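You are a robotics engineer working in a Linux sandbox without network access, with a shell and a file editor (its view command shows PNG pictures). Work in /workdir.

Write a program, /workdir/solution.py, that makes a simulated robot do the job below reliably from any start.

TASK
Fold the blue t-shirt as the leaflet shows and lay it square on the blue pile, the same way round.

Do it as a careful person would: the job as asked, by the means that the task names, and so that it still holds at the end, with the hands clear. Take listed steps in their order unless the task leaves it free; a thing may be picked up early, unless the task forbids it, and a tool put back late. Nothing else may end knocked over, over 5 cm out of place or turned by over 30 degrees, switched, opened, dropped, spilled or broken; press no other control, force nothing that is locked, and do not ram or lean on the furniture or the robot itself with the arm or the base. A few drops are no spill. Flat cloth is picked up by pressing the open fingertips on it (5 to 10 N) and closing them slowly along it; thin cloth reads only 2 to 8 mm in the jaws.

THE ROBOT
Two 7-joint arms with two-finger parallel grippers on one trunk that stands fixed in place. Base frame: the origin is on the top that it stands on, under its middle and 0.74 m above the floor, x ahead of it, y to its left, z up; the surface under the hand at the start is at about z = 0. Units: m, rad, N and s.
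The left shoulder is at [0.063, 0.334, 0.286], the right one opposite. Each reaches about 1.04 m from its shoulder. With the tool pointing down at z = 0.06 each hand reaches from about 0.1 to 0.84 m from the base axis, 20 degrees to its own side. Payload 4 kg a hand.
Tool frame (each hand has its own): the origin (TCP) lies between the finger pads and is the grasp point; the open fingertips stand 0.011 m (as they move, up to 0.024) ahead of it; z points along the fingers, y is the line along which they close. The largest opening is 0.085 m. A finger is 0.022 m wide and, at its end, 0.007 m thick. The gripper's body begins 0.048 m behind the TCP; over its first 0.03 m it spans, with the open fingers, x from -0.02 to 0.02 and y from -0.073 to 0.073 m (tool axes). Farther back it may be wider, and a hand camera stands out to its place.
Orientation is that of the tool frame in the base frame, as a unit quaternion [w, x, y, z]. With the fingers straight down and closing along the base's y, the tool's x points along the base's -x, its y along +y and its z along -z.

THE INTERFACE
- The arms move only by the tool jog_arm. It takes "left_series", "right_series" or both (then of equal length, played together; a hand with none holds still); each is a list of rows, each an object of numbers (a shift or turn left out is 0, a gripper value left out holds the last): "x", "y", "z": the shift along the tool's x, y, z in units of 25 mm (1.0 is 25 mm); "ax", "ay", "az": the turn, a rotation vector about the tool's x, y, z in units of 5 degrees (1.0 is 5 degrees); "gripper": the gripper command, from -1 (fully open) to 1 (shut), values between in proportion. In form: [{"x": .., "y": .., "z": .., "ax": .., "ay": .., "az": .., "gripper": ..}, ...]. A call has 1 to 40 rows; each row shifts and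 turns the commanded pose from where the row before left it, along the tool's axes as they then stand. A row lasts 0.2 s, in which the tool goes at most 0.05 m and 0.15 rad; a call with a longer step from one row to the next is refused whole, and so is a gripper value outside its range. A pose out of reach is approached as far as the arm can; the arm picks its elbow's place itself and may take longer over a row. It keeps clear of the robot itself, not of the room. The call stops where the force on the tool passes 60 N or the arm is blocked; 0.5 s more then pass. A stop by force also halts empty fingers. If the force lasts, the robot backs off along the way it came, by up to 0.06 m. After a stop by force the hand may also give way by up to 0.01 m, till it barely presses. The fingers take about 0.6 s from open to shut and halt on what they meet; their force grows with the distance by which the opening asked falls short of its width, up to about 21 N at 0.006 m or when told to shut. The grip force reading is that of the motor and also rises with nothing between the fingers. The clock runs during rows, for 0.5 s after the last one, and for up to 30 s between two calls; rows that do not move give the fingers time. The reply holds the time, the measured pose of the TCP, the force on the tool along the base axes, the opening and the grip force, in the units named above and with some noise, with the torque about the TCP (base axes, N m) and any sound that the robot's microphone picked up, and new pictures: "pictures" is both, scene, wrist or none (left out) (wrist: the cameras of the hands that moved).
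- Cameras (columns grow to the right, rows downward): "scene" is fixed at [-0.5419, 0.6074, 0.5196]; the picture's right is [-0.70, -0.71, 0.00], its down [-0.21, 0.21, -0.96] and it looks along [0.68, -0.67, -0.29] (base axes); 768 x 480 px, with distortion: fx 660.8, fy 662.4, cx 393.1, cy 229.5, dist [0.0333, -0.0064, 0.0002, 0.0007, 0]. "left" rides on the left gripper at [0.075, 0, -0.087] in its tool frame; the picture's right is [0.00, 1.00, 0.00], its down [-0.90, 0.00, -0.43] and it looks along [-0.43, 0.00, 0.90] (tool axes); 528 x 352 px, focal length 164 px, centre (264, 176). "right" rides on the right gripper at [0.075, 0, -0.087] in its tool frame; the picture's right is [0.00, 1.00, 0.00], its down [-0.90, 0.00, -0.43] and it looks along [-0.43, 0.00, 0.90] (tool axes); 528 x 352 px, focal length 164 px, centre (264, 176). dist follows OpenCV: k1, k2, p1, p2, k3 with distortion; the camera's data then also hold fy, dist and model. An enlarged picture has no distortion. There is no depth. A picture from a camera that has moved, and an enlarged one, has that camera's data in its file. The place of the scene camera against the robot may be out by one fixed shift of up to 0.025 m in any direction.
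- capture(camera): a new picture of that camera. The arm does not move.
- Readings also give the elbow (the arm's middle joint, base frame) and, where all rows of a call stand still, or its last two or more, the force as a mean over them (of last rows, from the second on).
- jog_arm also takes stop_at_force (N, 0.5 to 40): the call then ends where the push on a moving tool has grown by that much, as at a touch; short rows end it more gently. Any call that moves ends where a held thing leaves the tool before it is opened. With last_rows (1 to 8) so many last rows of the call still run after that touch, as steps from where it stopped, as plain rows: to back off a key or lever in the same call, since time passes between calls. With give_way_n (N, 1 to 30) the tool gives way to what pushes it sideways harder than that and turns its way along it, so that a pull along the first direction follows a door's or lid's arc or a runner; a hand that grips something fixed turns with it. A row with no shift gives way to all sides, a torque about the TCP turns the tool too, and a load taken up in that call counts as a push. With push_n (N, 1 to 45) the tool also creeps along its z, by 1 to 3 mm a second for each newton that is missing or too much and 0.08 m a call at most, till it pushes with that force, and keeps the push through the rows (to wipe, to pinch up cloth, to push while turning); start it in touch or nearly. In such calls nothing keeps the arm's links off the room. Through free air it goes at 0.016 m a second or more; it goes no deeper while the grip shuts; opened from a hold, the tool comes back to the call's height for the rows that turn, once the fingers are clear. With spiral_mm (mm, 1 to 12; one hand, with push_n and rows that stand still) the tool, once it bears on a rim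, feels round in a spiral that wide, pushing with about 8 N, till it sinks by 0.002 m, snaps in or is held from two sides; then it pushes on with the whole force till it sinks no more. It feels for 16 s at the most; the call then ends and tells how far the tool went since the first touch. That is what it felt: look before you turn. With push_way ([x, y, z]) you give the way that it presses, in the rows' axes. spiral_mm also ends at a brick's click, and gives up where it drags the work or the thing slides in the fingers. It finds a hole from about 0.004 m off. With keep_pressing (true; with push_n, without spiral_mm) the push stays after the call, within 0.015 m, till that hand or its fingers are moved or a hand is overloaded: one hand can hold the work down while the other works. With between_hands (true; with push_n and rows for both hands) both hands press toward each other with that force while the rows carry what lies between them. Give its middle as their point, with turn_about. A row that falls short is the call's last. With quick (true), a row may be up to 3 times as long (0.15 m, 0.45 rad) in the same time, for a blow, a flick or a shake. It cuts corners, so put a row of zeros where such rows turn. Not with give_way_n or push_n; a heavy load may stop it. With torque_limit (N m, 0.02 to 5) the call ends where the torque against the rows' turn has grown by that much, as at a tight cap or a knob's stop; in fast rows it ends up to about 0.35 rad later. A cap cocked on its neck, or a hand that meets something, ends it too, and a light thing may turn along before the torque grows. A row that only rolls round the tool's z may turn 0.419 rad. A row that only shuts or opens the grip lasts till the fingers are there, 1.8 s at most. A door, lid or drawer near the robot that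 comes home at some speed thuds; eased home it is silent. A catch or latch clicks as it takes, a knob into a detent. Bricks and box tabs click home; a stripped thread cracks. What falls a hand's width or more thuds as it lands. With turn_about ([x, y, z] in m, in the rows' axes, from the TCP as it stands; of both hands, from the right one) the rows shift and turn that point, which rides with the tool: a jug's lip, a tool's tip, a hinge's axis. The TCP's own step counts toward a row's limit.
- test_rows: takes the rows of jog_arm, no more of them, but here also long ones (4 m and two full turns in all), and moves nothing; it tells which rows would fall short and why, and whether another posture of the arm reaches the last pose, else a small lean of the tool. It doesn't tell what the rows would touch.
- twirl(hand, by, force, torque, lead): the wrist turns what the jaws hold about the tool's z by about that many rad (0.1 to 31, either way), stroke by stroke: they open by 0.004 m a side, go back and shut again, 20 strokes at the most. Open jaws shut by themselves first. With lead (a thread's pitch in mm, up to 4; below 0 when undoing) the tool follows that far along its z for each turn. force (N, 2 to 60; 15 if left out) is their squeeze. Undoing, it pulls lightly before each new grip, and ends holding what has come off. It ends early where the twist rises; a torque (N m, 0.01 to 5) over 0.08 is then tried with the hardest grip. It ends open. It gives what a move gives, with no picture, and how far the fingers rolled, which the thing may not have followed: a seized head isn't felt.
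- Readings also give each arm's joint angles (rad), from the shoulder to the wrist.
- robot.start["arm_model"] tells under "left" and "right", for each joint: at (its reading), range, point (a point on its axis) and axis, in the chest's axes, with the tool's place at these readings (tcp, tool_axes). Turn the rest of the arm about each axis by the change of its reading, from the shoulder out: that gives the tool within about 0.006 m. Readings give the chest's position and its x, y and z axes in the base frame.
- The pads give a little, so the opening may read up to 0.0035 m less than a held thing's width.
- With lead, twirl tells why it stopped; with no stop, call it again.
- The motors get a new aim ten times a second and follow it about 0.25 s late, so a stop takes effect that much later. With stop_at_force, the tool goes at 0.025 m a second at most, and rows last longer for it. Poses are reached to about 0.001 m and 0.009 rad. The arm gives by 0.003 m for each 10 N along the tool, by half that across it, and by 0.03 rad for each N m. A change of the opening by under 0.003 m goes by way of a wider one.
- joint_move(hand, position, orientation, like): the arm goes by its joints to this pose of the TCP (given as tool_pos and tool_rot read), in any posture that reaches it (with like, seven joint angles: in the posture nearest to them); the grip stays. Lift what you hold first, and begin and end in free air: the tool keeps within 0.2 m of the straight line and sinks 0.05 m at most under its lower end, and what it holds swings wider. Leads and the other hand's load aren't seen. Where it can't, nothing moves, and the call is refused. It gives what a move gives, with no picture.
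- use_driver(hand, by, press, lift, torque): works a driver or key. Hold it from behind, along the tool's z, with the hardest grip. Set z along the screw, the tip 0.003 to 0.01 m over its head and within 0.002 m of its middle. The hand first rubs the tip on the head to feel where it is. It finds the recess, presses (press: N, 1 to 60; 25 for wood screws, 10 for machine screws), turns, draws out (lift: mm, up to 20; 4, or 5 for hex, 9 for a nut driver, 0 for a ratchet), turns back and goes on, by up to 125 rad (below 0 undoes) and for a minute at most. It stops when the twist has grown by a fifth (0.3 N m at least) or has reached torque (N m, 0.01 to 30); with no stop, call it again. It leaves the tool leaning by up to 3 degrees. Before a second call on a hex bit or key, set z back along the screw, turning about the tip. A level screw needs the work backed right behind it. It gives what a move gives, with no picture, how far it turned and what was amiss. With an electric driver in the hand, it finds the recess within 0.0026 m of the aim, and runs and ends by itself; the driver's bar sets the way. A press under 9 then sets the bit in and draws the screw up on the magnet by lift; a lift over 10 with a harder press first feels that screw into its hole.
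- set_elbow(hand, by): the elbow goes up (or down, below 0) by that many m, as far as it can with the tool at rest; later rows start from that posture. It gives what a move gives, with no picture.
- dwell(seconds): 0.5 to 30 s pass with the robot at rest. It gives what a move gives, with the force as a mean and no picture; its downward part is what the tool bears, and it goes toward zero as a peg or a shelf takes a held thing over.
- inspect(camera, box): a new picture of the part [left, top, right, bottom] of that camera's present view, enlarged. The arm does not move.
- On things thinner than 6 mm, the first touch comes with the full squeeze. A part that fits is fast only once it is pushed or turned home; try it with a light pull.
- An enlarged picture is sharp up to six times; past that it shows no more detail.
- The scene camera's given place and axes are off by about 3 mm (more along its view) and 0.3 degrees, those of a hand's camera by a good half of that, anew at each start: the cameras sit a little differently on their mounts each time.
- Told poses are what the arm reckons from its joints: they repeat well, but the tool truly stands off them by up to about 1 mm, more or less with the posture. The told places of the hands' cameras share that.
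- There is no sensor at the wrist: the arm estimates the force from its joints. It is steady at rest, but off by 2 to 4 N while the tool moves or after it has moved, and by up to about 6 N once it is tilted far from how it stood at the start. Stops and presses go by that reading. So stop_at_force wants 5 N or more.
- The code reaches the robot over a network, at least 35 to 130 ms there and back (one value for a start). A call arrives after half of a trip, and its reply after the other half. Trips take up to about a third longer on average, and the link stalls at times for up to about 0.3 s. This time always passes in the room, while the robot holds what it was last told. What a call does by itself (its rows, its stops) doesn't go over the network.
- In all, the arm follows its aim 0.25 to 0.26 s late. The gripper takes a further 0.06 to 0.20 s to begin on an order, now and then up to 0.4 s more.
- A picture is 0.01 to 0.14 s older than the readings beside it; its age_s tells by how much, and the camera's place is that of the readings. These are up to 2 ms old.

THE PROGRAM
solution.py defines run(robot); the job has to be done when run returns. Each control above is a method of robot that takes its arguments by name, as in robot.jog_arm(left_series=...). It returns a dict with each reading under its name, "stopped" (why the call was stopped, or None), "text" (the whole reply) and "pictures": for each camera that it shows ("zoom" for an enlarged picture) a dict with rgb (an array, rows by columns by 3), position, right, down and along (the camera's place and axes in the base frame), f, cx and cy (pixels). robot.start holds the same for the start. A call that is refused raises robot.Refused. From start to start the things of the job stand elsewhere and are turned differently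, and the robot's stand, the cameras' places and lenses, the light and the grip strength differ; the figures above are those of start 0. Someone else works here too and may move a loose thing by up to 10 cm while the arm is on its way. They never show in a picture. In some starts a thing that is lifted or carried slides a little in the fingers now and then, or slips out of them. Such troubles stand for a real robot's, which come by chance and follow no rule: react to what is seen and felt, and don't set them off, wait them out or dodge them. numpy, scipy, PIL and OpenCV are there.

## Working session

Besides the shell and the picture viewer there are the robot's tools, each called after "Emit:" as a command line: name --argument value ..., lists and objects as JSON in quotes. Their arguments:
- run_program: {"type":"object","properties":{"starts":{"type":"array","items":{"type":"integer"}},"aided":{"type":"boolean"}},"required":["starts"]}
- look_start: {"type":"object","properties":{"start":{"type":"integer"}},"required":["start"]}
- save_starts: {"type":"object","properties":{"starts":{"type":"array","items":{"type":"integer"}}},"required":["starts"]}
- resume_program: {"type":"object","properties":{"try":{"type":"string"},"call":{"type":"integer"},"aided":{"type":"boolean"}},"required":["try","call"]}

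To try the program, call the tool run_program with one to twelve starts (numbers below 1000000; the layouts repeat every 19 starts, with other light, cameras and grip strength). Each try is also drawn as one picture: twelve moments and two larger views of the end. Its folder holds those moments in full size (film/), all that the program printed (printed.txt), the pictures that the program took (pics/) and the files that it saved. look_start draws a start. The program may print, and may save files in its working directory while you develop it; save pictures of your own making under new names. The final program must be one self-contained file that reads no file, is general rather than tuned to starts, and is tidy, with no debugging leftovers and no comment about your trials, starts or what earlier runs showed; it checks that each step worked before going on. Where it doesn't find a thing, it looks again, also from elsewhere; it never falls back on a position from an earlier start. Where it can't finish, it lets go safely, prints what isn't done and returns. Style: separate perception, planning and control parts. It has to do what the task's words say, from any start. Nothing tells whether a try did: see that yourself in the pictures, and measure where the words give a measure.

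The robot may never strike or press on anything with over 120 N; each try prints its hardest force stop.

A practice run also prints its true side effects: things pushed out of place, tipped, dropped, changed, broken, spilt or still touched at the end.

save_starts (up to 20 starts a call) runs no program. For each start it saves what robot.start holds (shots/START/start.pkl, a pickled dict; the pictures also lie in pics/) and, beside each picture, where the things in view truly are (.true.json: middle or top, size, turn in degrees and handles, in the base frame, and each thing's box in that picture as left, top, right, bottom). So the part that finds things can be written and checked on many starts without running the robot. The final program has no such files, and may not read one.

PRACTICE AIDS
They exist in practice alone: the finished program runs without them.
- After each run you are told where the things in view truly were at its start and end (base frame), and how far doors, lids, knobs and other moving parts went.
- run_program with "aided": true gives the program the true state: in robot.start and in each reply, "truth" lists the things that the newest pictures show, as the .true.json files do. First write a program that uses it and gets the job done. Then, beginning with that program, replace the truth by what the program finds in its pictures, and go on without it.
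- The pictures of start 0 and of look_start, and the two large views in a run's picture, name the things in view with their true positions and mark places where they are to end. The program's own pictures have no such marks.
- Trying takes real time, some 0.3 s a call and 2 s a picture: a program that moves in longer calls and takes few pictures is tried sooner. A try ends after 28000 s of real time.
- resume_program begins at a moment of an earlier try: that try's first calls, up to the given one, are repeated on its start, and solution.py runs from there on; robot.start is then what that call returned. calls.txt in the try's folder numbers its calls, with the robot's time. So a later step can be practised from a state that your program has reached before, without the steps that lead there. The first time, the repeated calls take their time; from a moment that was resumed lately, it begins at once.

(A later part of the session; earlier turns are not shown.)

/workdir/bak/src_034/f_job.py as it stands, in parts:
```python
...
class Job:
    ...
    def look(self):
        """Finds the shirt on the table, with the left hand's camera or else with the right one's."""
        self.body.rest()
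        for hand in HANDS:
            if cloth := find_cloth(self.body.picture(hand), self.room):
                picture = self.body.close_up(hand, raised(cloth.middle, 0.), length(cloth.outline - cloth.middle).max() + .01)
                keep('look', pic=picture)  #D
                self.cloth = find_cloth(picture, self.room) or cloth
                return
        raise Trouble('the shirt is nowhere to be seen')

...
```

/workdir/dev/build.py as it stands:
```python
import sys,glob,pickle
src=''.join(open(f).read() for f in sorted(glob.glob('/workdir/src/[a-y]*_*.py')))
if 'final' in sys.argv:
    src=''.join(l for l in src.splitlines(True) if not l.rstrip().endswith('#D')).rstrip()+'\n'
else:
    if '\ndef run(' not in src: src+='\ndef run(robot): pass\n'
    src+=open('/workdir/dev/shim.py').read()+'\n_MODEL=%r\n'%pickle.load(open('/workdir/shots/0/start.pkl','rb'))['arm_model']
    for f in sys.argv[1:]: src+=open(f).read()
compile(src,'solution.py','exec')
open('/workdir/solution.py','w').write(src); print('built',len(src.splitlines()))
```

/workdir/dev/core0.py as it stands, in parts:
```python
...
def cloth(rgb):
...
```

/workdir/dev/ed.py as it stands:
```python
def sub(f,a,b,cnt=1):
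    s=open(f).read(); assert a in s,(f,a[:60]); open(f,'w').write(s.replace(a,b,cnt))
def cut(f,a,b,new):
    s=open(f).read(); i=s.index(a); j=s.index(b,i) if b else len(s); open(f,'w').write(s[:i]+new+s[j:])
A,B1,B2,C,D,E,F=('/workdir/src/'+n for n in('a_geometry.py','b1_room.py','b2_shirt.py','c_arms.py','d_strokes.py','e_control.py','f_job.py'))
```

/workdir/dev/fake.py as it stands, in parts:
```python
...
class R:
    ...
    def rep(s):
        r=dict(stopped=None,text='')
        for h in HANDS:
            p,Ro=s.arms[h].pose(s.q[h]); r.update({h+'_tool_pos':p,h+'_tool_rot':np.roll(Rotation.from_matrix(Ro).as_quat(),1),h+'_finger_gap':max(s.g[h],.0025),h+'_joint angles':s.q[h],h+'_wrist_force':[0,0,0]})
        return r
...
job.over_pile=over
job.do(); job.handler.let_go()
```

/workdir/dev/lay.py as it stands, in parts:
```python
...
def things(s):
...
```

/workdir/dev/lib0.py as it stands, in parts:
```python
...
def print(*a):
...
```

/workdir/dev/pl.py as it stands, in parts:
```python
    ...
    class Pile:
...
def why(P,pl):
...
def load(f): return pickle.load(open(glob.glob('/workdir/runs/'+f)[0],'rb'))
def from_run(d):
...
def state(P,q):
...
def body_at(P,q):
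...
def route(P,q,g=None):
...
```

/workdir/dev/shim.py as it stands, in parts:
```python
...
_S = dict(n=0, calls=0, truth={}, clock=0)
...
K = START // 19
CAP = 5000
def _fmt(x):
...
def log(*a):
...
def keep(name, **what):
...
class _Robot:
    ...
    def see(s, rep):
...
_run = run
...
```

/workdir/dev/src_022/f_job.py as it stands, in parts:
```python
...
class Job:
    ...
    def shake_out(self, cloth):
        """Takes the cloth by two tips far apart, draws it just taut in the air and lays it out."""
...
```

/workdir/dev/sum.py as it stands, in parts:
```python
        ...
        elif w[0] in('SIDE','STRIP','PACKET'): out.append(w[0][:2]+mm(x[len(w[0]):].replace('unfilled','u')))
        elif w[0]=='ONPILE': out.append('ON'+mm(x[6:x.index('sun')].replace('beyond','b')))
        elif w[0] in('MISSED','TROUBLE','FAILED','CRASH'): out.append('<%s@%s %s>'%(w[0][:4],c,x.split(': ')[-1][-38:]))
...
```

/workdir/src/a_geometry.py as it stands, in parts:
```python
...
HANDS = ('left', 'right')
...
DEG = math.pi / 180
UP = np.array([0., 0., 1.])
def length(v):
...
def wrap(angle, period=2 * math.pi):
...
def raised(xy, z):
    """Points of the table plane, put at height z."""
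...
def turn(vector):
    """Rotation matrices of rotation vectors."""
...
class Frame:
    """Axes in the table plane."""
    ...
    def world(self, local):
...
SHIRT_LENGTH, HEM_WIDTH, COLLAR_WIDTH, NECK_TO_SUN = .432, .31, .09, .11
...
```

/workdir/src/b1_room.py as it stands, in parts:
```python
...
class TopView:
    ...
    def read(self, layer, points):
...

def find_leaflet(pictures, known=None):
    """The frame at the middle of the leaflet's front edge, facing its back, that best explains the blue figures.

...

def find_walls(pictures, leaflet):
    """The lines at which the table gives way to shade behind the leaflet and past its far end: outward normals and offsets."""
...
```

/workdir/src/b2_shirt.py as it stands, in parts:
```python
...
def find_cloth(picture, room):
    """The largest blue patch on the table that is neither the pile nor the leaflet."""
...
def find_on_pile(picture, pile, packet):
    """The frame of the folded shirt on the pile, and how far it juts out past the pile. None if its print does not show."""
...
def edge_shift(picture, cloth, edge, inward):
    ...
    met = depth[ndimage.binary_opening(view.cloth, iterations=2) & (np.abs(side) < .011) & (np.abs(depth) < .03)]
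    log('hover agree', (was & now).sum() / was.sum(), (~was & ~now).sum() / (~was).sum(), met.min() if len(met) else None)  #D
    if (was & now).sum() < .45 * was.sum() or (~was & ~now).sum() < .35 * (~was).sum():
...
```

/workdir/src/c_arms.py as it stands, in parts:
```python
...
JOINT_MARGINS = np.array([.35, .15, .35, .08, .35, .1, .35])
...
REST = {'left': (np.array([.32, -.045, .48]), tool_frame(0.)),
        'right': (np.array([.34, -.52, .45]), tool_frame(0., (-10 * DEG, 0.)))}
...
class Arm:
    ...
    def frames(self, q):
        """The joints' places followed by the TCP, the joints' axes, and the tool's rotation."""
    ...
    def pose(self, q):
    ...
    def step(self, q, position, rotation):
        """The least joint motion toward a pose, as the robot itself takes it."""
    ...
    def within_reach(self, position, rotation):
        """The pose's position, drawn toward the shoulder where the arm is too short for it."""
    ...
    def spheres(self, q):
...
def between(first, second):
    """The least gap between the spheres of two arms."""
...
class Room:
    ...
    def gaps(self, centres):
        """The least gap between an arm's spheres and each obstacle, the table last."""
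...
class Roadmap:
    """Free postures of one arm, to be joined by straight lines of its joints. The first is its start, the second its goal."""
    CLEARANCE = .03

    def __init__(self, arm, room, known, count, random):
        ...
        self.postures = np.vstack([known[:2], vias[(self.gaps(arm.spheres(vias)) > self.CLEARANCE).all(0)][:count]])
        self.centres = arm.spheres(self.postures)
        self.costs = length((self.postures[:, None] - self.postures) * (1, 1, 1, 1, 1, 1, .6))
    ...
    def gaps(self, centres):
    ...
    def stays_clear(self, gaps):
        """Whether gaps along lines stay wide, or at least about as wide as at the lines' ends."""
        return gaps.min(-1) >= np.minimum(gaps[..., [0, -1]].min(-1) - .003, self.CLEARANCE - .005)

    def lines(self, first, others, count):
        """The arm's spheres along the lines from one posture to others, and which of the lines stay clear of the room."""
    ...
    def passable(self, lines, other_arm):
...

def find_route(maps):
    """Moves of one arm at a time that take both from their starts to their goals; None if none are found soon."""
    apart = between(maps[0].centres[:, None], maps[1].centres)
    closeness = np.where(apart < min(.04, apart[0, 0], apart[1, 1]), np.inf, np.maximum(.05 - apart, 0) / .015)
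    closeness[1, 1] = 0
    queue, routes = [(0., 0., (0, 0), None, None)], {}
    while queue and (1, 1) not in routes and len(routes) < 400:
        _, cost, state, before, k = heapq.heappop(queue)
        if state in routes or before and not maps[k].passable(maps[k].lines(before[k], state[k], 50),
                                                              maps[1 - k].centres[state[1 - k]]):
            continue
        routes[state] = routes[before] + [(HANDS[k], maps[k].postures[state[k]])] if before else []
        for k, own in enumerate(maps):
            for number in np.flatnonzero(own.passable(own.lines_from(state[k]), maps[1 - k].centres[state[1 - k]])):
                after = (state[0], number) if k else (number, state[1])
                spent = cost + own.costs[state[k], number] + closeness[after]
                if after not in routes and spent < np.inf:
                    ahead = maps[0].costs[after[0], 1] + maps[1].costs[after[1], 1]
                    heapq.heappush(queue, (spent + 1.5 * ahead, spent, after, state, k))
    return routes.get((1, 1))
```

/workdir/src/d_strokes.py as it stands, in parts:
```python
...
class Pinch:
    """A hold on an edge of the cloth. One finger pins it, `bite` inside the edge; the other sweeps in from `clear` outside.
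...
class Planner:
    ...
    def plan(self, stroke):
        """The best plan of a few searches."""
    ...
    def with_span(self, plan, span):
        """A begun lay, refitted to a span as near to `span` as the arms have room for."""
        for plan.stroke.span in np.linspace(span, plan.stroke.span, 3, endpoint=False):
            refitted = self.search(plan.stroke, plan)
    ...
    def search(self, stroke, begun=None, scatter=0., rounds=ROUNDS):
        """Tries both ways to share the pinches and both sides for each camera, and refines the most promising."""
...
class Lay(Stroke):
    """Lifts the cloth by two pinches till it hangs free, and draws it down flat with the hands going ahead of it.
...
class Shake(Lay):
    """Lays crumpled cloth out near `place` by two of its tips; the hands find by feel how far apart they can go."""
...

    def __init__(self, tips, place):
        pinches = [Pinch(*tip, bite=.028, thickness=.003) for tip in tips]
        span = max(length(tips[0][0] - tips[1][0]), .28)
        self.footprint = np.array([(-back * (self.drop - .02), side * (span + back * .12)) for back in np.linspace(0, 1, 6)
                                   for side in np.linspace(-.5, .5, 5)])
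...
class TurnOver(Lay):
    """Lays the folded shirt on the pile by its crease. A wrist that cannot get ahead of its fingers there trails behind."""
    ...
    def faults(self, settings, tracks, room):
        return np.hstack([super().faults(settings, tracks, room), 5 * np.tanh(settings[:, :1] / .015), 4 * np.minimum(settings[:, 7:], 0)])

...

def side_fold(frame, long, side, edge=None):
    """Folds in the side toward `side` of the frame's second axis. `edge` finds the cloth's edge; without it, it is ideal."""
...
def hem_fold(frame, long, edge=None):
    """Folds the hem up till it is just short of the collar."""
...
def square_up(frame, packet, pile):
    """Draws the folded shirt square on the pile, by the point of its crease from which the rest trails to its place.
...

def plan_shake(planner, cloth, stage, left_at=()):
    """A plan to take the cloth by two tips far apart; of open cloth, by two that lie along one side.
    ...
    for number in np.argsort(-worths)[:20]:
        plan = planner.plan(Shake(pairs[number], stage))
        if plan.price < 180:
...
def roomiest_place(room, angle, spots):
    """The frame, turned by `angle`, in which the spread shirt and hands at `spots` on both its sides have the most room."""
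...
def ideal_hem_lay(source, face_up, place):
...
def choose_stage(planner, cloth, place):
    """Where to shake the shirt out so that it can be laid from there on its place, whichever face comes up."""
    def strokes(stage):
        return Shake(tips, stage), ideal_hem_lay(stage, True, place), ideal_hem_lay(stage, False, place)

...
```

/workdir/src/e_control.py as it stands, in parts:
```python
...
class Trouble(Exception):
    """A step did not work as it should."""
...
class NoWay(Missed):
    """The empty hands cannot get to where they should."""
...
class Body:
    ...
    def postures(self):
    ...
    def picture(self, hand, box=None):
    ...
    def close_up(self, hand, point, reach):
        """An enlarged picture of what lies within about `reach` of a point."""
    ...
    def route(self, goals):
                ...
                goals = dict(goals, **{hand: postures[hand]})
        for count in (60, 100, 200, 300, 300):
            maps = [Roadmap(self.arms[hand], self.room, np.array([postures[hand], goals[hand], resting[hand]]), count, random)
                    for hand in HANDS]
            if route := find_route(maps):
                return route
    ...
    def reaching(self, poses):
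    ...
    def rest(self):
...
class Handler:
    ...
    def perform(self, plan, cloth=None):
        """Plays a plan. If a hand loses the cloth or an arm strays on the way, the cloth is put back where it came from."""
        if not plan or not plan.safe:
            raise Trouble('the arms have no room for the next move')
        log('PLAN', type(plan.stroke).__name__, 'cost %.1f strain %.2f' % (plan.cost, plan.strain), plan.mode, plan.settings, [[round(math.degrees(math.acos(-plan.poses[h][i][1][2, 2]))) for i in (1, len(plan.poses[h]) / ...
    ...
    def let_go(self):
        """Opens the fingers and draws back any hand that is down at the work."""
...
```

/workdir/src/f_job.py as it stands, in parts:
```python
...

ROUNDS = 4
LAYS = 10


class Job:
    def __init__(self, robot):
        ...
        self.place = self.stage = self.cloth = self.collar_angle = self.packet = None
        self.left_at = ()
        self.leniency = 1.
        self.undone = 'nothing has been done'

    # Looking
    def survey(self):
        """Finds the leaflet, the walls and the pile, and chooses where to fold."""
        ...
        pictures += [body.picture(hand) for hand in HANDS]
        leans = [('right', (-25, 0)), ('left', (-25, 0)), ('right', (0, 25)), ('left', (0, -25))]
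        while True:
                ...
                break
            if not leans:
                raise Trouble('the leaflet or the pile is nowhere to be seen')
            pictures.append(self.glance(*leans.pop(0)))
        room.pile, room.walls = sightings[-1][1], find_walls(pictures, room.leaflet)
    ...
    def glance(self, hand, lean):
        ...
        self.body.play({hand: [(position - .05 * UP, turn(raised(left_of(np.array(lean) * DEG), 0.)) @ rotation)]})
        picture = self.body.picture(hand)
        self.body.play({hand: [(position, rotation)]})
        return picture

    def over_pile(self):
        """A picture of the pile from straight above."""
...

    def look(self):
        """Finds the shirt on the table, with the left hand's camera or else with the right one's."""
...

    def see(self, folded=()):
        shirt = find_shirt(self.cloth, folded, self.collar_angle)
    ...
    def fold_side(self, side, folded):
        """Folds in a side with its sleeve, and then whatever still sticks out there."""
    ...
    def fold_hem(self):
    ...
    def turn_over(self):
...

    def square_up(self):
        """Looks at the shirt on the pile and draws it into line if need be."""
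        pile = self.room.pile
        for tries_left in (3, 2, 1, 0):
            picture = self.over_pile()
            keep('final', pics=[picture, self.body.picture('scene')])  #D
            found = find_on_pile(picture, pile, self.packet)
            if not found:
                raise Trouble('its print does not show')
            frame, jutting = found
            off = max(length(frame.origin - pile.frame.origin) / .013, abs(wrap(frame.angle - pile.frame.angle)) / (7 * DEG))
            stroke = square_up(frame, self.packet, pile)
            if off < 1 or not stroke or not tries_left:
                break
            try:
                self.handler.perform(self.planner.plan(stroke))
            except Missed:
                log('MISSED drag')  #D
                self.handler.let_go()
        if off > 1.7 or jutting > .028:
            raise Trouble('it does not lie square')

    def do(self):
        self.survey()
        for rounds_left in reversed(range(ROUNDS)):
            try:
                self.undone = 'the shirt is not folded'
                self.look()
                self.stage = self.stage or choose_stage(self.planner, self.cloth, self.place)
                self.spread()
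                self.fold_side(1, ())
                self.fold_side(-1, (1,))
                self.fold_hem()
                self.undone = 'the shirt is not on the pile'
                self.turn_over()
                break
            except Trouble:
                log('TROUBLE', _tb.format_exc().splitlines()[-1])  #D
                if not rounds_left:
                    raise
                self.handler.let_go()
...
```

View /workdir/pics/m.png

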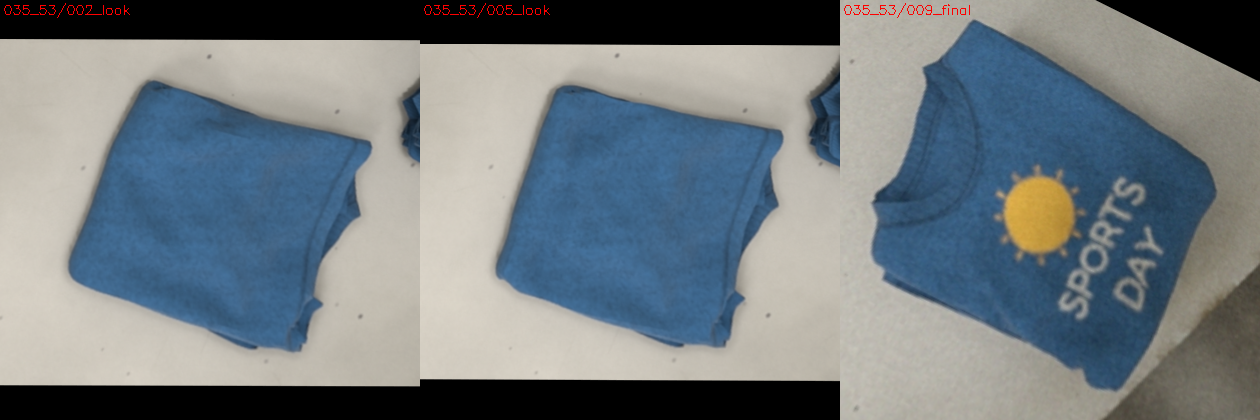

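```bash
cd /workdir && cat > /tmp/a.py <<'E'
exec(open('/workdir/dev/pl.py').read())
out=[];ims=[]
for d in sorted(glob.glob('/workdir/runs/0[23][025]_*')):
    fs=sorted(glob.glob(d+'/*.pkl'))
    if len(fs)<4: continue
    s=int(d.split('start')[1]); T0=things(s%19); 
    T=[pickle.load(open(f,'rb')).get('truth',{}) for f in (fs[0],fs[1],fs[2],fs[-1])]
    def mv(n,ts):
        c=[np.array(t[n]['centre'][:2]) for t in ts if n in t]; return int(1000*max(length(x-c[0]) for x in c)) if c else -1
    out.append('%d:%d,%d,%d'%(s,mv('leaflet',[T0]+T),mv('folded blue t-shirt',T),mv('blue t-shirt',[T0]+T[:3])))
    for f in glob.glob(d+'/*final.pkl')[:1]:
        r=pickle.load(open(f,'rb')); 
        if len(r['pics'])>1 and s in(72,76,90,64): ims.append(r['pics'][-1]['rgb'][::2,::2])
print(' '.join(out)); cv2.imwrite('/workdir/pics/m.png',np.hstack(ims)[...,::-1])
E
python /tmp/a.py
```

```text
Traceback (most recent call last):
  File "/tmp/a.py", line 13, in <module>
    if len(r['pics'])>1 and s in(72,76,90,64): ims.append(r['pics'][-1]['rgb'][::2,::2])
           ~^^^^^^^^
KeyError: 'pics'
```

View /workdir/pics/m.png

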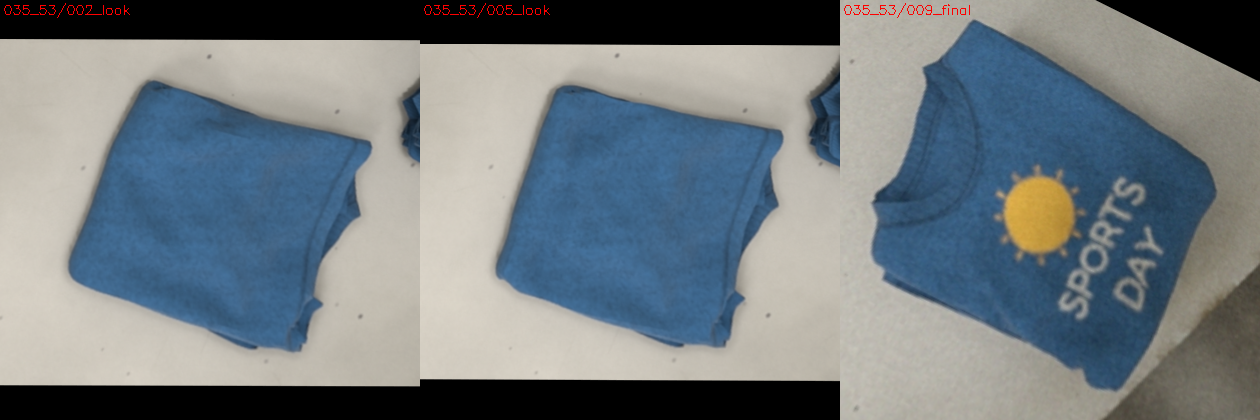

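```bash
cd /workdir && sed -i "s/len(r\['pics'\])>1/len(r.get('pics',[]))>1/" /tmp/a.py && python /tmp/a.py
```

```text
20:0,0,0 24:0,0,0 26:0,0,0 27:0,0,0 30:0,0,0 34:0,0,0 35:0,0,0 47:0,0,0 38:0,31,0 39:1,0,0 41:0,0,0 43:0,0,0 45:0,0,0 46:0,1,0 49:0,0,0 53:0,0,0 54:0,0,0 56:0,0,0 66:0,0,0 57:0,1,0 58:0,0,0 59:0,1,0 60:0,0,0 61:0,0,0 63:0,0,0 64:0,0,0 65:3,0,1 67:0,11,0 68:0,1,0 69:0,0,0 71:0,0,0 72:0,0,0 73:0,0,0 74:0,0,0 75:0,0,0 76:0,6,0 79:1,0,0 81:0,0,0 84:0,0,0 85:0,0,0 86:0,0,0 89:0,2,0 90:0,1,0 53:0,0,118
```

```bash
cd /workdir && python - <<'E'
exec(open('/workdir/dev/ed.py').read())
old=open('/workdir/bak/src_034/b1_room.py').read()
cut(B1,"def find_leaflet(","def find_walls(",old[old.index("def find_leaflet("):old.index("def find_walls(")])
sub(F,'''            picture = self.body.picture(hand)
            self.room.leaflet = find_leaflet([picture], self.room.leaflet) or self.room.leaflet
            if cloth := find_cloth(picture, self.room):''','''            if cloth := find_cloth(self.body.picture(hand), self.room):''')
E
cat > /tmp/a.py <<'E'
exec(open('/workdir/dev/pl.py').read())
d,pa,sa=sys.argv[1],float(sys.argv[2]),float(sys.argv[3])
P,old=from_run(d); P.room.walls=find_walls(load(d+'/*room.pkl')['pics'][:4],P.room.leaflet); c=find_cloth(load(d+'/002_look.pkl')['pic'],P.room)
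place=roomiest_place(P.room,pa*DEG,((.02, .14), (.31, .19), (.41, .07), (0, .07)))[0]; stage=roomiest_place(P.room,sa*DEG,((0, .14), (.41, .15)))[0]
p=P.plan(hem_fold(place,.432)) if '86' in d else plan_shake(P,c,stage)
R=body_at(P,dict(left=0,right=0)).reaching(REST)
a,b=[{h:p.postures[h][i] for h in HANDS} for i in (0,-1)]
print(d,p.cost,route(P,R,a),state(P,a),'\n',route(P,b),state(P,b))
E
export OMP_NUM_THREADS=1; python /tmp/a.py 032_start86 224 80 & python /tmp/a.py 030_start58 243 120; wait
```

```text
030_start58 26.137089440350415 lrl(3.5rad,0.5s) l q[1.1,0.6,0.1,1.6,-0.2,1.0,0.6] p[0.3,-0.11,0.14] tilt4  | r q[0.8,0.3,-0.8,2.3,0.3,0.9,-0.7] p[0.08,-0.11,0.14] tilt10  arms86 
 NONE(29s) l q[1.1,0.3,0.3,2.3,0.3,0.9,0.5] p[0.24,0.26,0.14] tilt30  | r q[1.7,1.2,-0.7,0.6,0.8,1.9,-0.5] p[-0.04,0.24,0.14] tilt26 trunk20 arms83
032_start86 31.561182832950422 NONE(33s) l q[0.1,0.6,-0.4,1.7,0.2,0.9,0.3] p[0.49,0.15,0.14] tilt4 w018 | r q[1.1,1.2,-0.1,0.4,0.2,1.7,1.1] p[0.38,0.26,0.14] tilt10  arms18 
 lrr(2.4rad,0.1s) l q[1.1,0.9,-0.3,1.1,0.2,1.5,-0.6] p[0.23,-0.16,0.15] tilt15  | r q[0.8,0.1,-0.5,2.3,0.0,0.5,0.8] p[0.12,-0.04,0.16] tilt10  arms19
```

```bash
cd /workdir && python - <<'E'
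exec(open('/workdir/dev/ed.py').read())
cut(C,"    CLEARANCE = .03\n","        self.centres = arm.spheres(self.postures)",'''
    def __init__(self, arm, room, known, count, clearance, random):
        def moved(postures, shifts, turns):
            joints, _, rotation = arm.frames(postures)
            position, rotation = joints[:, 7] + shifts, turn(turns) @ rotation
            postures = postures + random.normal(0, .8 * length(turns)[:, None], postures.shape)
            for _ in range(3):
                postures = arm.step(postures, arm.within_reach(position, rotation), rotation)
            return postures

        self.arm, self.room, self.clearance = arm, room, clearance
        first, second = known[random.integers(len(known), size=(2, 8 * count))]
        share = random.uniform(-1, .8, (len(first), 1)) + random.normal(0, .2, first.shape)
        spread = random.uniform(.03, .2, (len(first), 1))
        scattered = moved(first + np.clip(share, 0, 1) * (second - first), spread * random.normal(.7 * UP, 1, (len(first), 3)),
                          1.5 * spread * random.normal(0, 1, (len(first), 3)))
        lifted = [moved(known[:2], lift * UP, np.zeros((2, 3))) for lift in (.07, .16, .3)]
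        vias = np.clip(np.vstack([known[2:], *lifted, scattered]), arm.low + JOINT_MARGINS, arm.high - JOINT_MARGINS)
        self.postures = np.vstack([known[:2], vias[(self.gaps(arm.spheres(vias)) > clearance).all(0)][:count]])
''')
sub(C,"self.CLEARANCE - .005)",".85 * self.clearance)")
cut(E,"        for count in (60, 100","            if route := find_route",'''        for effort in ((60, .03), (100, .025), (120, .016), (200, .012), (300, .012)):
            maps = [Roadmap(self.arms[hand], self.room, np.array([postures[hand], goals[hand], resting[hand]]), *effort, random)
                    for hand in HANDS]
''')
E
export OMP_NUM_THREADS=1; sed -i 's/,state(P,a)//; s/,state(P,b)//' /tmp/a.py; python /tmp/a.py 032_start86 224 80 & python /tmp/a.py 030_start58 243 120; wait
```

```text
030_start58 26.137089440350415 lrrl(3.2rad,0.4s) 
 lrrrl(5.1rad,0.8s)
032_start86 31.561182832950422 NONE(24s) 
 lrr(2.3rad,0.1s)
```

```bash
cd /workdir && cat > /tmp/b.py <<'E'
exec(open('/workdir/dev/pl.py').read())
d='032_start86'
P,old=from_run(d); P.room.walls=find_walls(load(d+'/*room.pkl')['pics'][:4],P.room.leaflet)
place=roomiest_place(P.room,224*DEG,((.02, .14), (.31, .19), (.41, .07), (0, .07)))[0]
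p=P.plan(hem_fold(place,.432)); a={h:p.postures[h][0] for h in HANDS}
print(route(P,a), P.room.leaflet, P.room.pile.frame)
for h in HANDS:
  for n,s in dict(up=(0,0,.05),x=(.04,0,0),mx=(-.04,0,0),y=(0,.04,0),my=(0,-.04,0)).items():
    pos,R=P.arms[h].pose(a[h]); q=a[h][None]
    for _ in range(4): q=P.arms[h].step(q,(pos+s)[None],R[None])
    b=dict(a,**{h:q[0]}); print(h[0],n,int(1000*between(*[P.arms[k].spheres(b[k]) for k in HANDS])),end='; ')
pile=P.room.pile
for ang in range(214,315,20):
    place,pr=roomiest_place(P.room,ang*DEG,((.02, .14), (.31, .19), (.41, .07), (0, .07)))
    packet=Pile(Frame(place.world((SHIRT_LENGTH-.112,0)),place.angle),np.array([.224,.19]),0.)
    pls=[P.search(s) for s in(side_fold(place,.432,1),side_fold(place,.432,-1),hem_fold(place,.432),ideal_hem_lay(place,0,place),TurnOver(packet,pile))]
    print('\n',ang,place.world((.216,0)),int(pr),[int(p.price) for p in pls],pls[-1].settings[0].round(3),why(P,pls[-1]),end='')
E
OMP_NUM_THREADS=1 python /tmp/b.py
```

```text
lrrrl(4.1rad,0.4s) Frame(origin=array([ 0.334, -0.441]), angle=np.float64(0.2828442303221592)) Frame(origin=array([ 0.077, -0.585]), angle=np.float64(-0.28511775998777433))
l up 40; l x 18; l mx 6; l y 1; l my 26; r up -23; r x 5; r mx 24; r y 29; r my -1; 
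 214 [0.3  0.07] 9 [1, 0, 65, 38, 71] -0.006 l:trunk14@22 l:q4 0.08@2 l:far0.985@20 arms19@1
 234 [0.31 0.07] 3 [5, 2, 36, 13, 332] -0.009 l:trunk6@22 l:leaf17@22 l:q4 0.05@1 l:far0.988@20 arms4@1
 254 [0.34 0.13] 2 [10, 4, 19, 17, 62] -0.078 l:trunk14@22 l:q4 0.07@1 l:far0.983@20 r:wall019@0 r:wall121@13 r:pile21@20 arms15@1
 274 [0.35 0.24] 5 [11, 7, 42, 35, 81] -0.078 l:trunk18@22 l:q4 0.07@1 l:far0.983@20 r:wall018@0 r:wall120@13 r:far0.982@0 arms11@1
 294 [0.33 0.04] 8 [9, 3, 37, 10, 59] -0.077 l:trunk15@22 l:far0.985@20 r:pile20@20 arms19@1
 314 [0.33 0.05] 7 [5, 16, 51, 53, 57] -0.073 l:trunk19@22 l:far0.983@20 r:pile20@20 arms18@5
```

```bash
cd /workdir && python - <<'E'
exec(open('/workdir/dev/ed.py').read())
cut(C,"def find_route(maps):",None,'''def find_route(maps):
    """Moves of one arm at a time that take both from their starts to their goals; None if none are found soon.

    A narrow place is easier to find from within, so the search is tried from both ends.
    """
    def search(start, goal):
        queue, ways = [(0., 0., start, None, None)], {}
        while queue and goal not in ways and len(ways) < 120:
            _, cost, state, before, k = heapq.heappop(queue)
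            if state in ways or before and not maps[k].passable(maps[k].lines(before[k], state[k], 50),
                                                                maps[1 - k].centres[state[1 - k]]):
                continue
            ways[state] = ways.get(before, []) + [state]
            for k, own in enumerate(maps):
                for number in np.flatnonzero(own.passable(own.lines_from(state[k]), maps[1 - k].centres[state[1 - k]])):
                    after = (state[0], number) if k else (number, state[1])
                    spent = cost + own.costs[state[k], number] + closeness[after]
                    if after not in ways and spent < np.inf:
                        ahead = maps[0].costs[after[0], goal[0]] + maps[1].costs[after[1], goal[1]]
                        heapq.heappush(queue, (spent + 1.5 * ahead, spent, after, state, k))
        return ways.get(goal, [])

    apart = between(maps[0].centres[:, None], maps[1].centres)
    closeness = np.where(apart < min(.04, apart[0, 0], apart[1, 1]), np.inf, np.maximum(.05 - apart, 0) / .015)
    closeness[0, 0] = closeness[1, 1] = 0
    way = search((0, 0), (1, 1)) or search((1, 1), (0, 0))[::-1]
    return [(hand, own.postures[number]) for before, after in zip(way, way[1:])
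            for hand, own, old, number in zip(HANDS, maps, before, after) if number != old] or None


''')
E
sed -i 's/^for h in HANDS:/R=body_at(P,a).reaching(REST); print(route(P,R,a)); exit()\nfor h in HANDS:/' /tmp/b.py; OMP_NUM_THREADS=1 python /tmp/b.py | cut -c1-40; for r in 030_start67 030_start68 032_start79 032_start76; do grep -h "PLAN TurnOver\|ONPILE\|PLAN Drag" runs/$r/log.txt | cut -c1-150; done; python dev/v.py -c pile -z .06 -r .22 -n 4 -p 380 -k 1 runs/030_start6[78]/*final.pkl
```

```text
lrrrl(4.1rad,0.4s) Frame(origin=array([ 
rlrrll(4.3rad,3.1s)
[224 t462 r2933] PLAN TurnOver cost 56.3 strain 0.43 [0.0, 1.0, 1.0] [-0.005, 0.0, -1.698, -1.0, -0.0, -0.074, 0.036, -1.004, 0.611] [[9, 46, 61], [17
[247 t515 r3398] ONPILE [-0.004, -0.015] -1 beyond [[0.01, 0.012], [0.006, 0.028]] sun 1.247
[172 t405 r2526] PLAN TurnOver cost 48.6 strain 0.11 [0.0, 1.0, 1.0] [-0.084, -0.0, -1.817, -1.0, -0.029, 0.022, 0.021, -0.58, 0.611] [[15, 49, 44], [
[194 t455 r3152] ONPILE [0.082, -0.011] -2 beyond [[0.039, 0.005], [-0.003, 0.024]] sun 1.166
[194 t455 r3152] PLAN Drag cost 2.2 strain 0.08 [1.0, 1.0, 0.0] [] [[0, 0, 0], [7, 33, 40]]
[209 t489 r3356] ONPILE [0.003, -0.002] -2 beyond [[0.024, 0.012], [-0.003, 0.015]] sun 0.916
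[305 t691 r4762] PLAN TurnOver cost 52.9 strain 0.14 [0.0, 1.0, 1.0] [-0.088, 0.0, -2.291, -1.0, 0.012, 0.028, 0.026, -0.686, 0.597] [[16, 44, 48], [1
[243 t588 r4191] PLAN TurnOver cost 20.4 strain 0.08 [0.0, 1.0, 1.0] [-0.001, 0.001, -1.089, -1.0, 0.001, -0.001, 0.032, -0.844, 0.613] [[16, 24, 55],
[266 t639 r4656] ONPILE [-0.008, -0.004] 0 beyond [[0.011, 0.012], [0.013, 0.016]] sun 1.205
```

View /workdir/pics/m.png

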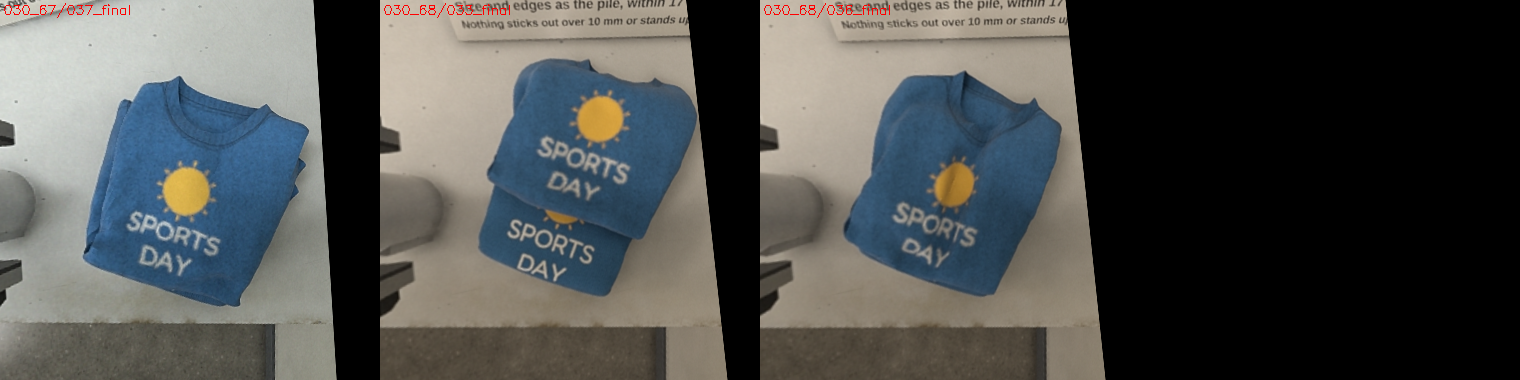

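```bash
cd /workdir && grep -H "final open" runs/03[025]_*/log.txt runs/02[89]*/log.txt | sed 's/runs.//; s/.log.txt.*final//' | tr '\n' ';'; python - <<'E'
import pickle,glob
print(pickle.load(open('/workdir/runs/030_start68/036_final.pkl','rb'))['truth']['blue t-shirt'])
E
cat > /tmp/b.py <<'E'
exec(open('/workdir/dev/pl.py').read())
def faults(self, settings, tracks, room):
    return np.hstack([Lay.faults(self,settings, tracks, room), 4 * np.tanh(settings[:, :1] / .015), settings[:, :1] / .012, 4 * np.minimum(settings[:, 7:], 0)])
TurnOver.faults=faults
for d in sys.argv[1:]:
  P,old=from_run(d); P.room.walls=find_walls(load(d+'/*room.pkl')['pics'][:4],P.room.leaflet); pile=P.room.pile
  print(d,pile.frame.origin,int(pile.frame.angle/DEG))
  for ang in (215,255,295):
    place,pr=roomiest_place(P.room,ang*DEG,((.02, .14), (.31, .19), (.41, .07), (0, .07)))
    packet=Pile(Frame(place.world((SHIRT_LENGTH-.112,0)),place.angle),np.array([.224,.19]),0.)
    p=P.plan(TurnOver(packet,pile)); print(ang,int(p.price),p.settings[[0,7,8]].round(3),why(P,p))
E
export OMP_NUM_THREADS=1; python /tmp/b.py 032_start86 030_start68 > /tmp/o1 & python /tmp/b.py 032_start79; wait; cat /tmp/o1
```

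```text
030_start57 open 0.3 top 0.107;030_start59 open 0.28 top 0.103;030_start64 open 0.32 top 0.106;030_start67 open 0.31 top 0.105;030_start68 open 0.25 top 0.108;030_start68 open 0.28 top 0.11;030_start69 open 0.29 top 0.097;032_start72 open 0.29 top 0.098;032_start73 open 0.3 top 0.098;032_start76 open 0.3 top 0.1;032_start89 open 0.34 top 0.097;032_start90 open 0.29 top 0.099;035_start53 open 0.27 top 0.104;028_start53 open 0.28 top 0.099;029_start53 open 0.28 top 0.106;029_start53 open 0.29 top 0.101;{'name': 'blue t-shirt', 'centre': [0.089, -0.557, 0.078], 'corners': [[0.155, -0.673, 0.08], [0.21, -0.505, 0.068], [0.035, -0.437, 0.083], [-0.032, -0.598, 0.074]], 'top_z': 0.11, 'own_corners': [[0.181, -0.526, 0.066], [0.157, -0.644, 0.069], [0.116, -0.653, 0.083], [0.131, -0.576, 0.067]], 'lies_open': 0.28, 'neck': [0.2, -0.609, 0.052]}
032_start79 [ 0.06  -0.567] -8
215 70 [-0.042 -0.785  0.609] l:trunk15@21 l:far0.985@20 r:pile20@20 arms19@1
255 73 [-0.043 -0.969  0.617] l:trunk17@22 l:q4 0.07@1 l:far0.984@20 r:wall019@0 r:pile20@20 arms18@1
295 72 [-0.046 -0.929  0.61 ] l:trunk16@22 l:far0.984@20 r:pile20@20 arms19@1
032_start86 [ 0.077 -0.585] -16
215 72 [-0.011 -0.984  0.611] l:trunk14@22 l:q4 0.08@2 l:far0.985@20 arms19@1
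255 67 [-0.032 -0.589  0.298] l:trunk16@22 l:leaf19@22 l:q4 0.08@2 l:far0.983@20 arms20@1
295 69 [-0.039 -0.769  0.61 ] l:trunk14@22 l:far0.985@20 r:pile20@20 arms19@1
030_start68 [ 0.085 -0.551] -17
215 62 [-0.025 -0.798  0.611] l:trunk14@21 l:far0.984@20 r:pile20@20 arms20@1
255 74 [-0.03  -0.737  0.184] l:trunk14@21 l:q4 0.07@2 l:far0.984@20 r:q6 0.08@22 arms18@1
295 70 [-0.036 -0.906  0.61 ] l:trunk15@21 l:far0.984@20 r:pile20@20 arms19@1
```

```bash
cd /workdir && cat > /tmp/e.py <<'E'
exec(open('/workdir/dev/ed.py').read())
cut(D,"        return np.hstack([super().faults(settings, tracks, room), 5 * np.tanh","\n\n# ====",'''        short, trailing = settings[:, :1], np.minimum(settings[:, 7:], 0)
        return np.hstack([super().faults(settings, tracks, room), 4 * np.tanh(short / .015), short / .012, 4 * trailing])
''')
cut(D,"        for plan.stroke.span in np.linspace","    def search(",'''        for plan.stroke.span in np.linspace(span, min(span, plan.stroke.span), 4):
            refitted = self.search(plan.stroke, plan)
            if refitted.price < plan.price + 40:
                break
        return refitted

''')
cut(D,"    def __init__(self, tips, place):","        self.footprint = np.array([(-back",'''    def __init__(self, pinches, place, span=.28):
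        span = max(length(pinches[0].edge - pinches[1].edge), span)
''')
sub(D,"planner.plan(Shake(pairs[number], stage))","planner.plan(shake_out(pairs[number], stage))")
sub(D,"return Shake(tips, stage), ideal","return shake_out(tips, stage), ideal")
sub(D,"def side_fold(",'''def shake_out(tips, place):
    return Shake([Pinch(*tip, bite=.028, thickness=.003) for tip in tips], place)


def side_fold(''')
sub(D,"def plan_shake(",'''def take_back(frame, pile, place):
    """Lifts a shirt off the pile by its shoulders, so that it falls open, and lays it on the table."""
    spots = frame.world([(pile.size[0] / 2 - .008, w) for w in (-.06, .06)])
    return Shake([Pinch(spot, -frame.along, .03, .012, .003, pile.top + .006) for spot in spots], place, .12)


def plan_shake(''')
cut(F,"    def square_up(self):",None,'''    def square_up(self):
        """Looks at the shirt on the pile and draws it into line if need be."""
        pile = self.room.pile
        for tries_left in (3, 2, 1, 0):
            frame, jutting = self.look_on_pile()
            off = max(length(frame.origin - pile.frame.origin) / .013, abs(wrap(frame.angle - pile.frame.angle)) / (7 * DEG))
            stroke = square_up(frame, self.packet, pile)
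            if off < 1 or not stroke or not tries_left:
                break
            self.try_on_pile(stroke)
        if off > 1.7 or jutting > .028:
            raise Trouble('it does not lie square')

    def take_back(self):
        """Brings a shirt that lies badly on the pile back to the table."""
        if not any(self.try_on_pile(take_back(self.look_on_pile()[0], self.room.pile, place))
                   for place in (self.stage, self.place) * 2):
            raise Trouble('it cannot be taken off again')
        self.on_pile = False

    def look_on_pile(self):
        picture = self.over_pile()
        keep('final', pics=[picture, self.body.picture('scene')])  #D
        return find_on_pile(picture, self.room.pile, self.packet) or (self.room.pile.frame, math.inf)

    def try_on_pile(self, stroke):
        """Tells whether the hands got hold of the shirt on the pile for a stroke."""
        try:
            self.handler.perform(self.planner.plan(stroke))
        except Missed:
            log('MISSED', _tb.format_exc().splitlines()[-1])  #D
            self.handler.let_go()
            return False
        return True

    def fold(self):
        self.look()
        self.stage = self.stage or choose_stage(self.planner, self.cloth, self.place)
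        self.spread()
        self.fold_side(1, ())
        self.fold_side(-1, (1,))
        self.fold_hem()
        self.turn_over()
        self.on_pile = True
        self.square_up()

    def do(self):
        """Takes the leaflet's steps; where one goes wrong, it begins again with the first."""
        self.survey()
        for rounds_left in reversed(range(ROUNDS)):
            try:
                if self.on_pile:
                    self.take_back()
                return self.fold()
            except Trouble:
                log('TROUBLE', _tb.format_exc().splitlines()[-1])  #D
                if not rounds_left or self.body.reading['clock'] > PATIENCE:
                    raise
                self.handler.let_go()
                self.leniency, self.collar_angle = self.leniency + .08, None
                if self.packet:
                    self.on_pile = not self.find_on_table() or self.cloth.area < .02


def run(robot):
    job = Job(robot)
    _S['job'] = job  #D
    try:
        job.do()
        print('The shirt lies folded on the pile.')
        log('DONE')  #D
    except (Trouble, robot.Refused) as trouble:
        undone = 'lies on the pile, but not neatly' if job.on_pile else 'is not folded and laid on the pile'
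        print(f'Not finished: the shirt {undone} ({trouble}).')
        log('FAILED', trouble)  #D
        with contextlib.suppress(Trouble, robot.Refused):
            job.handler.let_go()
    with contextlib.suppress(Trouble, robot.Refused):
        job.body.rest()
''')
cut(F,"    def look(self):","    def see(self",'''    def find_on_table(self):
        """Tells whether the shirt is found on the table, with the left hand's camera or else with the right one's."""
        self.body.rest()
        for hand in HANDS:
            if cloth := find_cloth(self.body.picture(hand), self.room):
                picture = self.body.close_up(hand, raised(cloth.middle, 0.), length(cloth.outline - cloth.middle).max() + .01)
                keep('look', pic=picture)  #D
                self.cloth = find_cloth(picture, self.room) or cloth
                return True
        return False

    def look(self):
        if self.find_on_table():
            return
        for glance in GLANCES:
            if cloth := find_cloth(self.glance(*glance), self.room):
                self.cloth = cloth
                return
        raise Trouble('the shirt is nowhere to be seen')

''')
sub(F,"ROUNDS = 4\nLAYS = 10\n",'''ROUNDS, LAYS = 7, 10
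# No new round is begun after so many seconds.
PATIENCE = 1900
# Further views for what is not found at once: the hand, and the lean of its wrist in degrees.
GLANCES = (('right', (-25, 0)), ('left', (-25, 0)), ('right', (0, 25)), ('left', (0, -25)))
''')
sub(F,"leans = [('right', (-25, 0)), ('left', (-25, 0)), ('right', (0, 25)), ('left', (0, -25))]","glances = list(GLANCES)")
sub(F,"if not leans:","if not glances:"); sub(F,"*leans.pop(0)","*glances.pop(0)")
sub(F,"        self.left_at = ()\n","        self.left_at, self.on_pile = (), False\n")
sub(F,"        self.undone = 'nothing has been done'\n","")
sub(E,"raise Trouble('the arms have no room for the next move')","raise NoWay('the arms have no room for the next move')")
sub(B2,"log('hover agree', (was & now).sum() / was.sum(), (~was & ~now).sum() / (~was).sum()","log('hover agree', (was & now).sum() / (1 + was.sum()), (~was & ~now).sum() / (1 + (~was).sum())")
sub('/workdir/dev/shim.py',"CAP = 5000","CAP = 5300")
sub('/workdir/dev/fake.py',"r=dict(stopped=None,text='')","r=dict(stopped=None,text='',clock=0)")
sub('/workdir/dev/fake.py',"max(s.g[h],.0025)","max(s.g[h],.005)")
sub('/workdir/dev/fake.py',"job.do(); ","job.do(); job.over_pile=lambda:load('028_start53/007_final.pkl')['pics'][0]; job.take_back(); ")
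sub('/workdir/dev/sum.py',"        elif w[0]=='ONPILE'","        elif w[0]=='GRIP': out.append('g'+''.join(map(str,eval(mm(x[5:])))))\n        elif w[0]=='ONPILE'")
E
python /tmp/e.py && cat > dev/x_again.py <<'E'
def experiment(robot):
    _run(robot); job=_S['job']
    if job.on_pile: job.survey=lambda:0; job.do()
E
python dev/build.py dev/x_again.py && time OMP_NUM_THREADS=1 python dev/fake.py 025_start53 2>&1 | grep -v GRIP | tail -22 | cut -c1-150
```

```text
built 1937
SHIRT   area 0.034 0.219 45 [19.8, 0.8, 3.7, 3.0, -16.1, 18.1]
PLAN Shake cost 25.9 strain 0.11
SHIRT hem  area 0.123 0.129 13 [0.7, 3.7, 0.6, 0.3, 2.5, 2.7]
PLAN HemLay cost 24.7 strain 0.02
SHIRT hem  area 0.139 0.009 0 [0.1, 0.0, -0.2, 0.2, 0.6, 0.1]
PLAN Fold cost 1.8 strain 0.02
SIDE [0.021, 0.091]
PLAN Fold cost 2.1 strain 0.03
SIDE [0.39, -0.096]
STRIP 0.43 [0.179, 0.178, 0.176, 0.177, 0.185]
PLAN Fold cost 12.9 strain 0.15
PILE [0.0, 0.0] 0.0 [0.214, 0.176]
PACKET [0.217, 0.201] unfilled 0.115
PLAN TurnOver cost 6.6 strain 0.04
ONPILE [0.034, 0.008] 5 beyond [[0.026, 0.02], [-0.004, 0.005]] sun 1.154
PLAN Drag cost 1.9 strain 0.08
ONPILE [0.003, 0.007] 10 beyond [[0.018, 0.019], [0.008, 0.005]] sun 1.144
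PLAN Drag cost 1.9 strain 0.08
ONPILE [0.011, -0.002] 1 beyond [[0.012, 0.006], [-0.003, 0.014]] sun 1.25
ONPILE [0.011, -0.002] 1 beyond [[0.012, 0.006], [-0.003, 0.014]] sun 1.25
PLAN Shake cost 16.1 strain 0.09
real	1m10.807s
user	1m9.371s
sys	0m0.914s
```

```bash
cd /workdir && cp -r src bak/src_036
```

```text
(no output)
```

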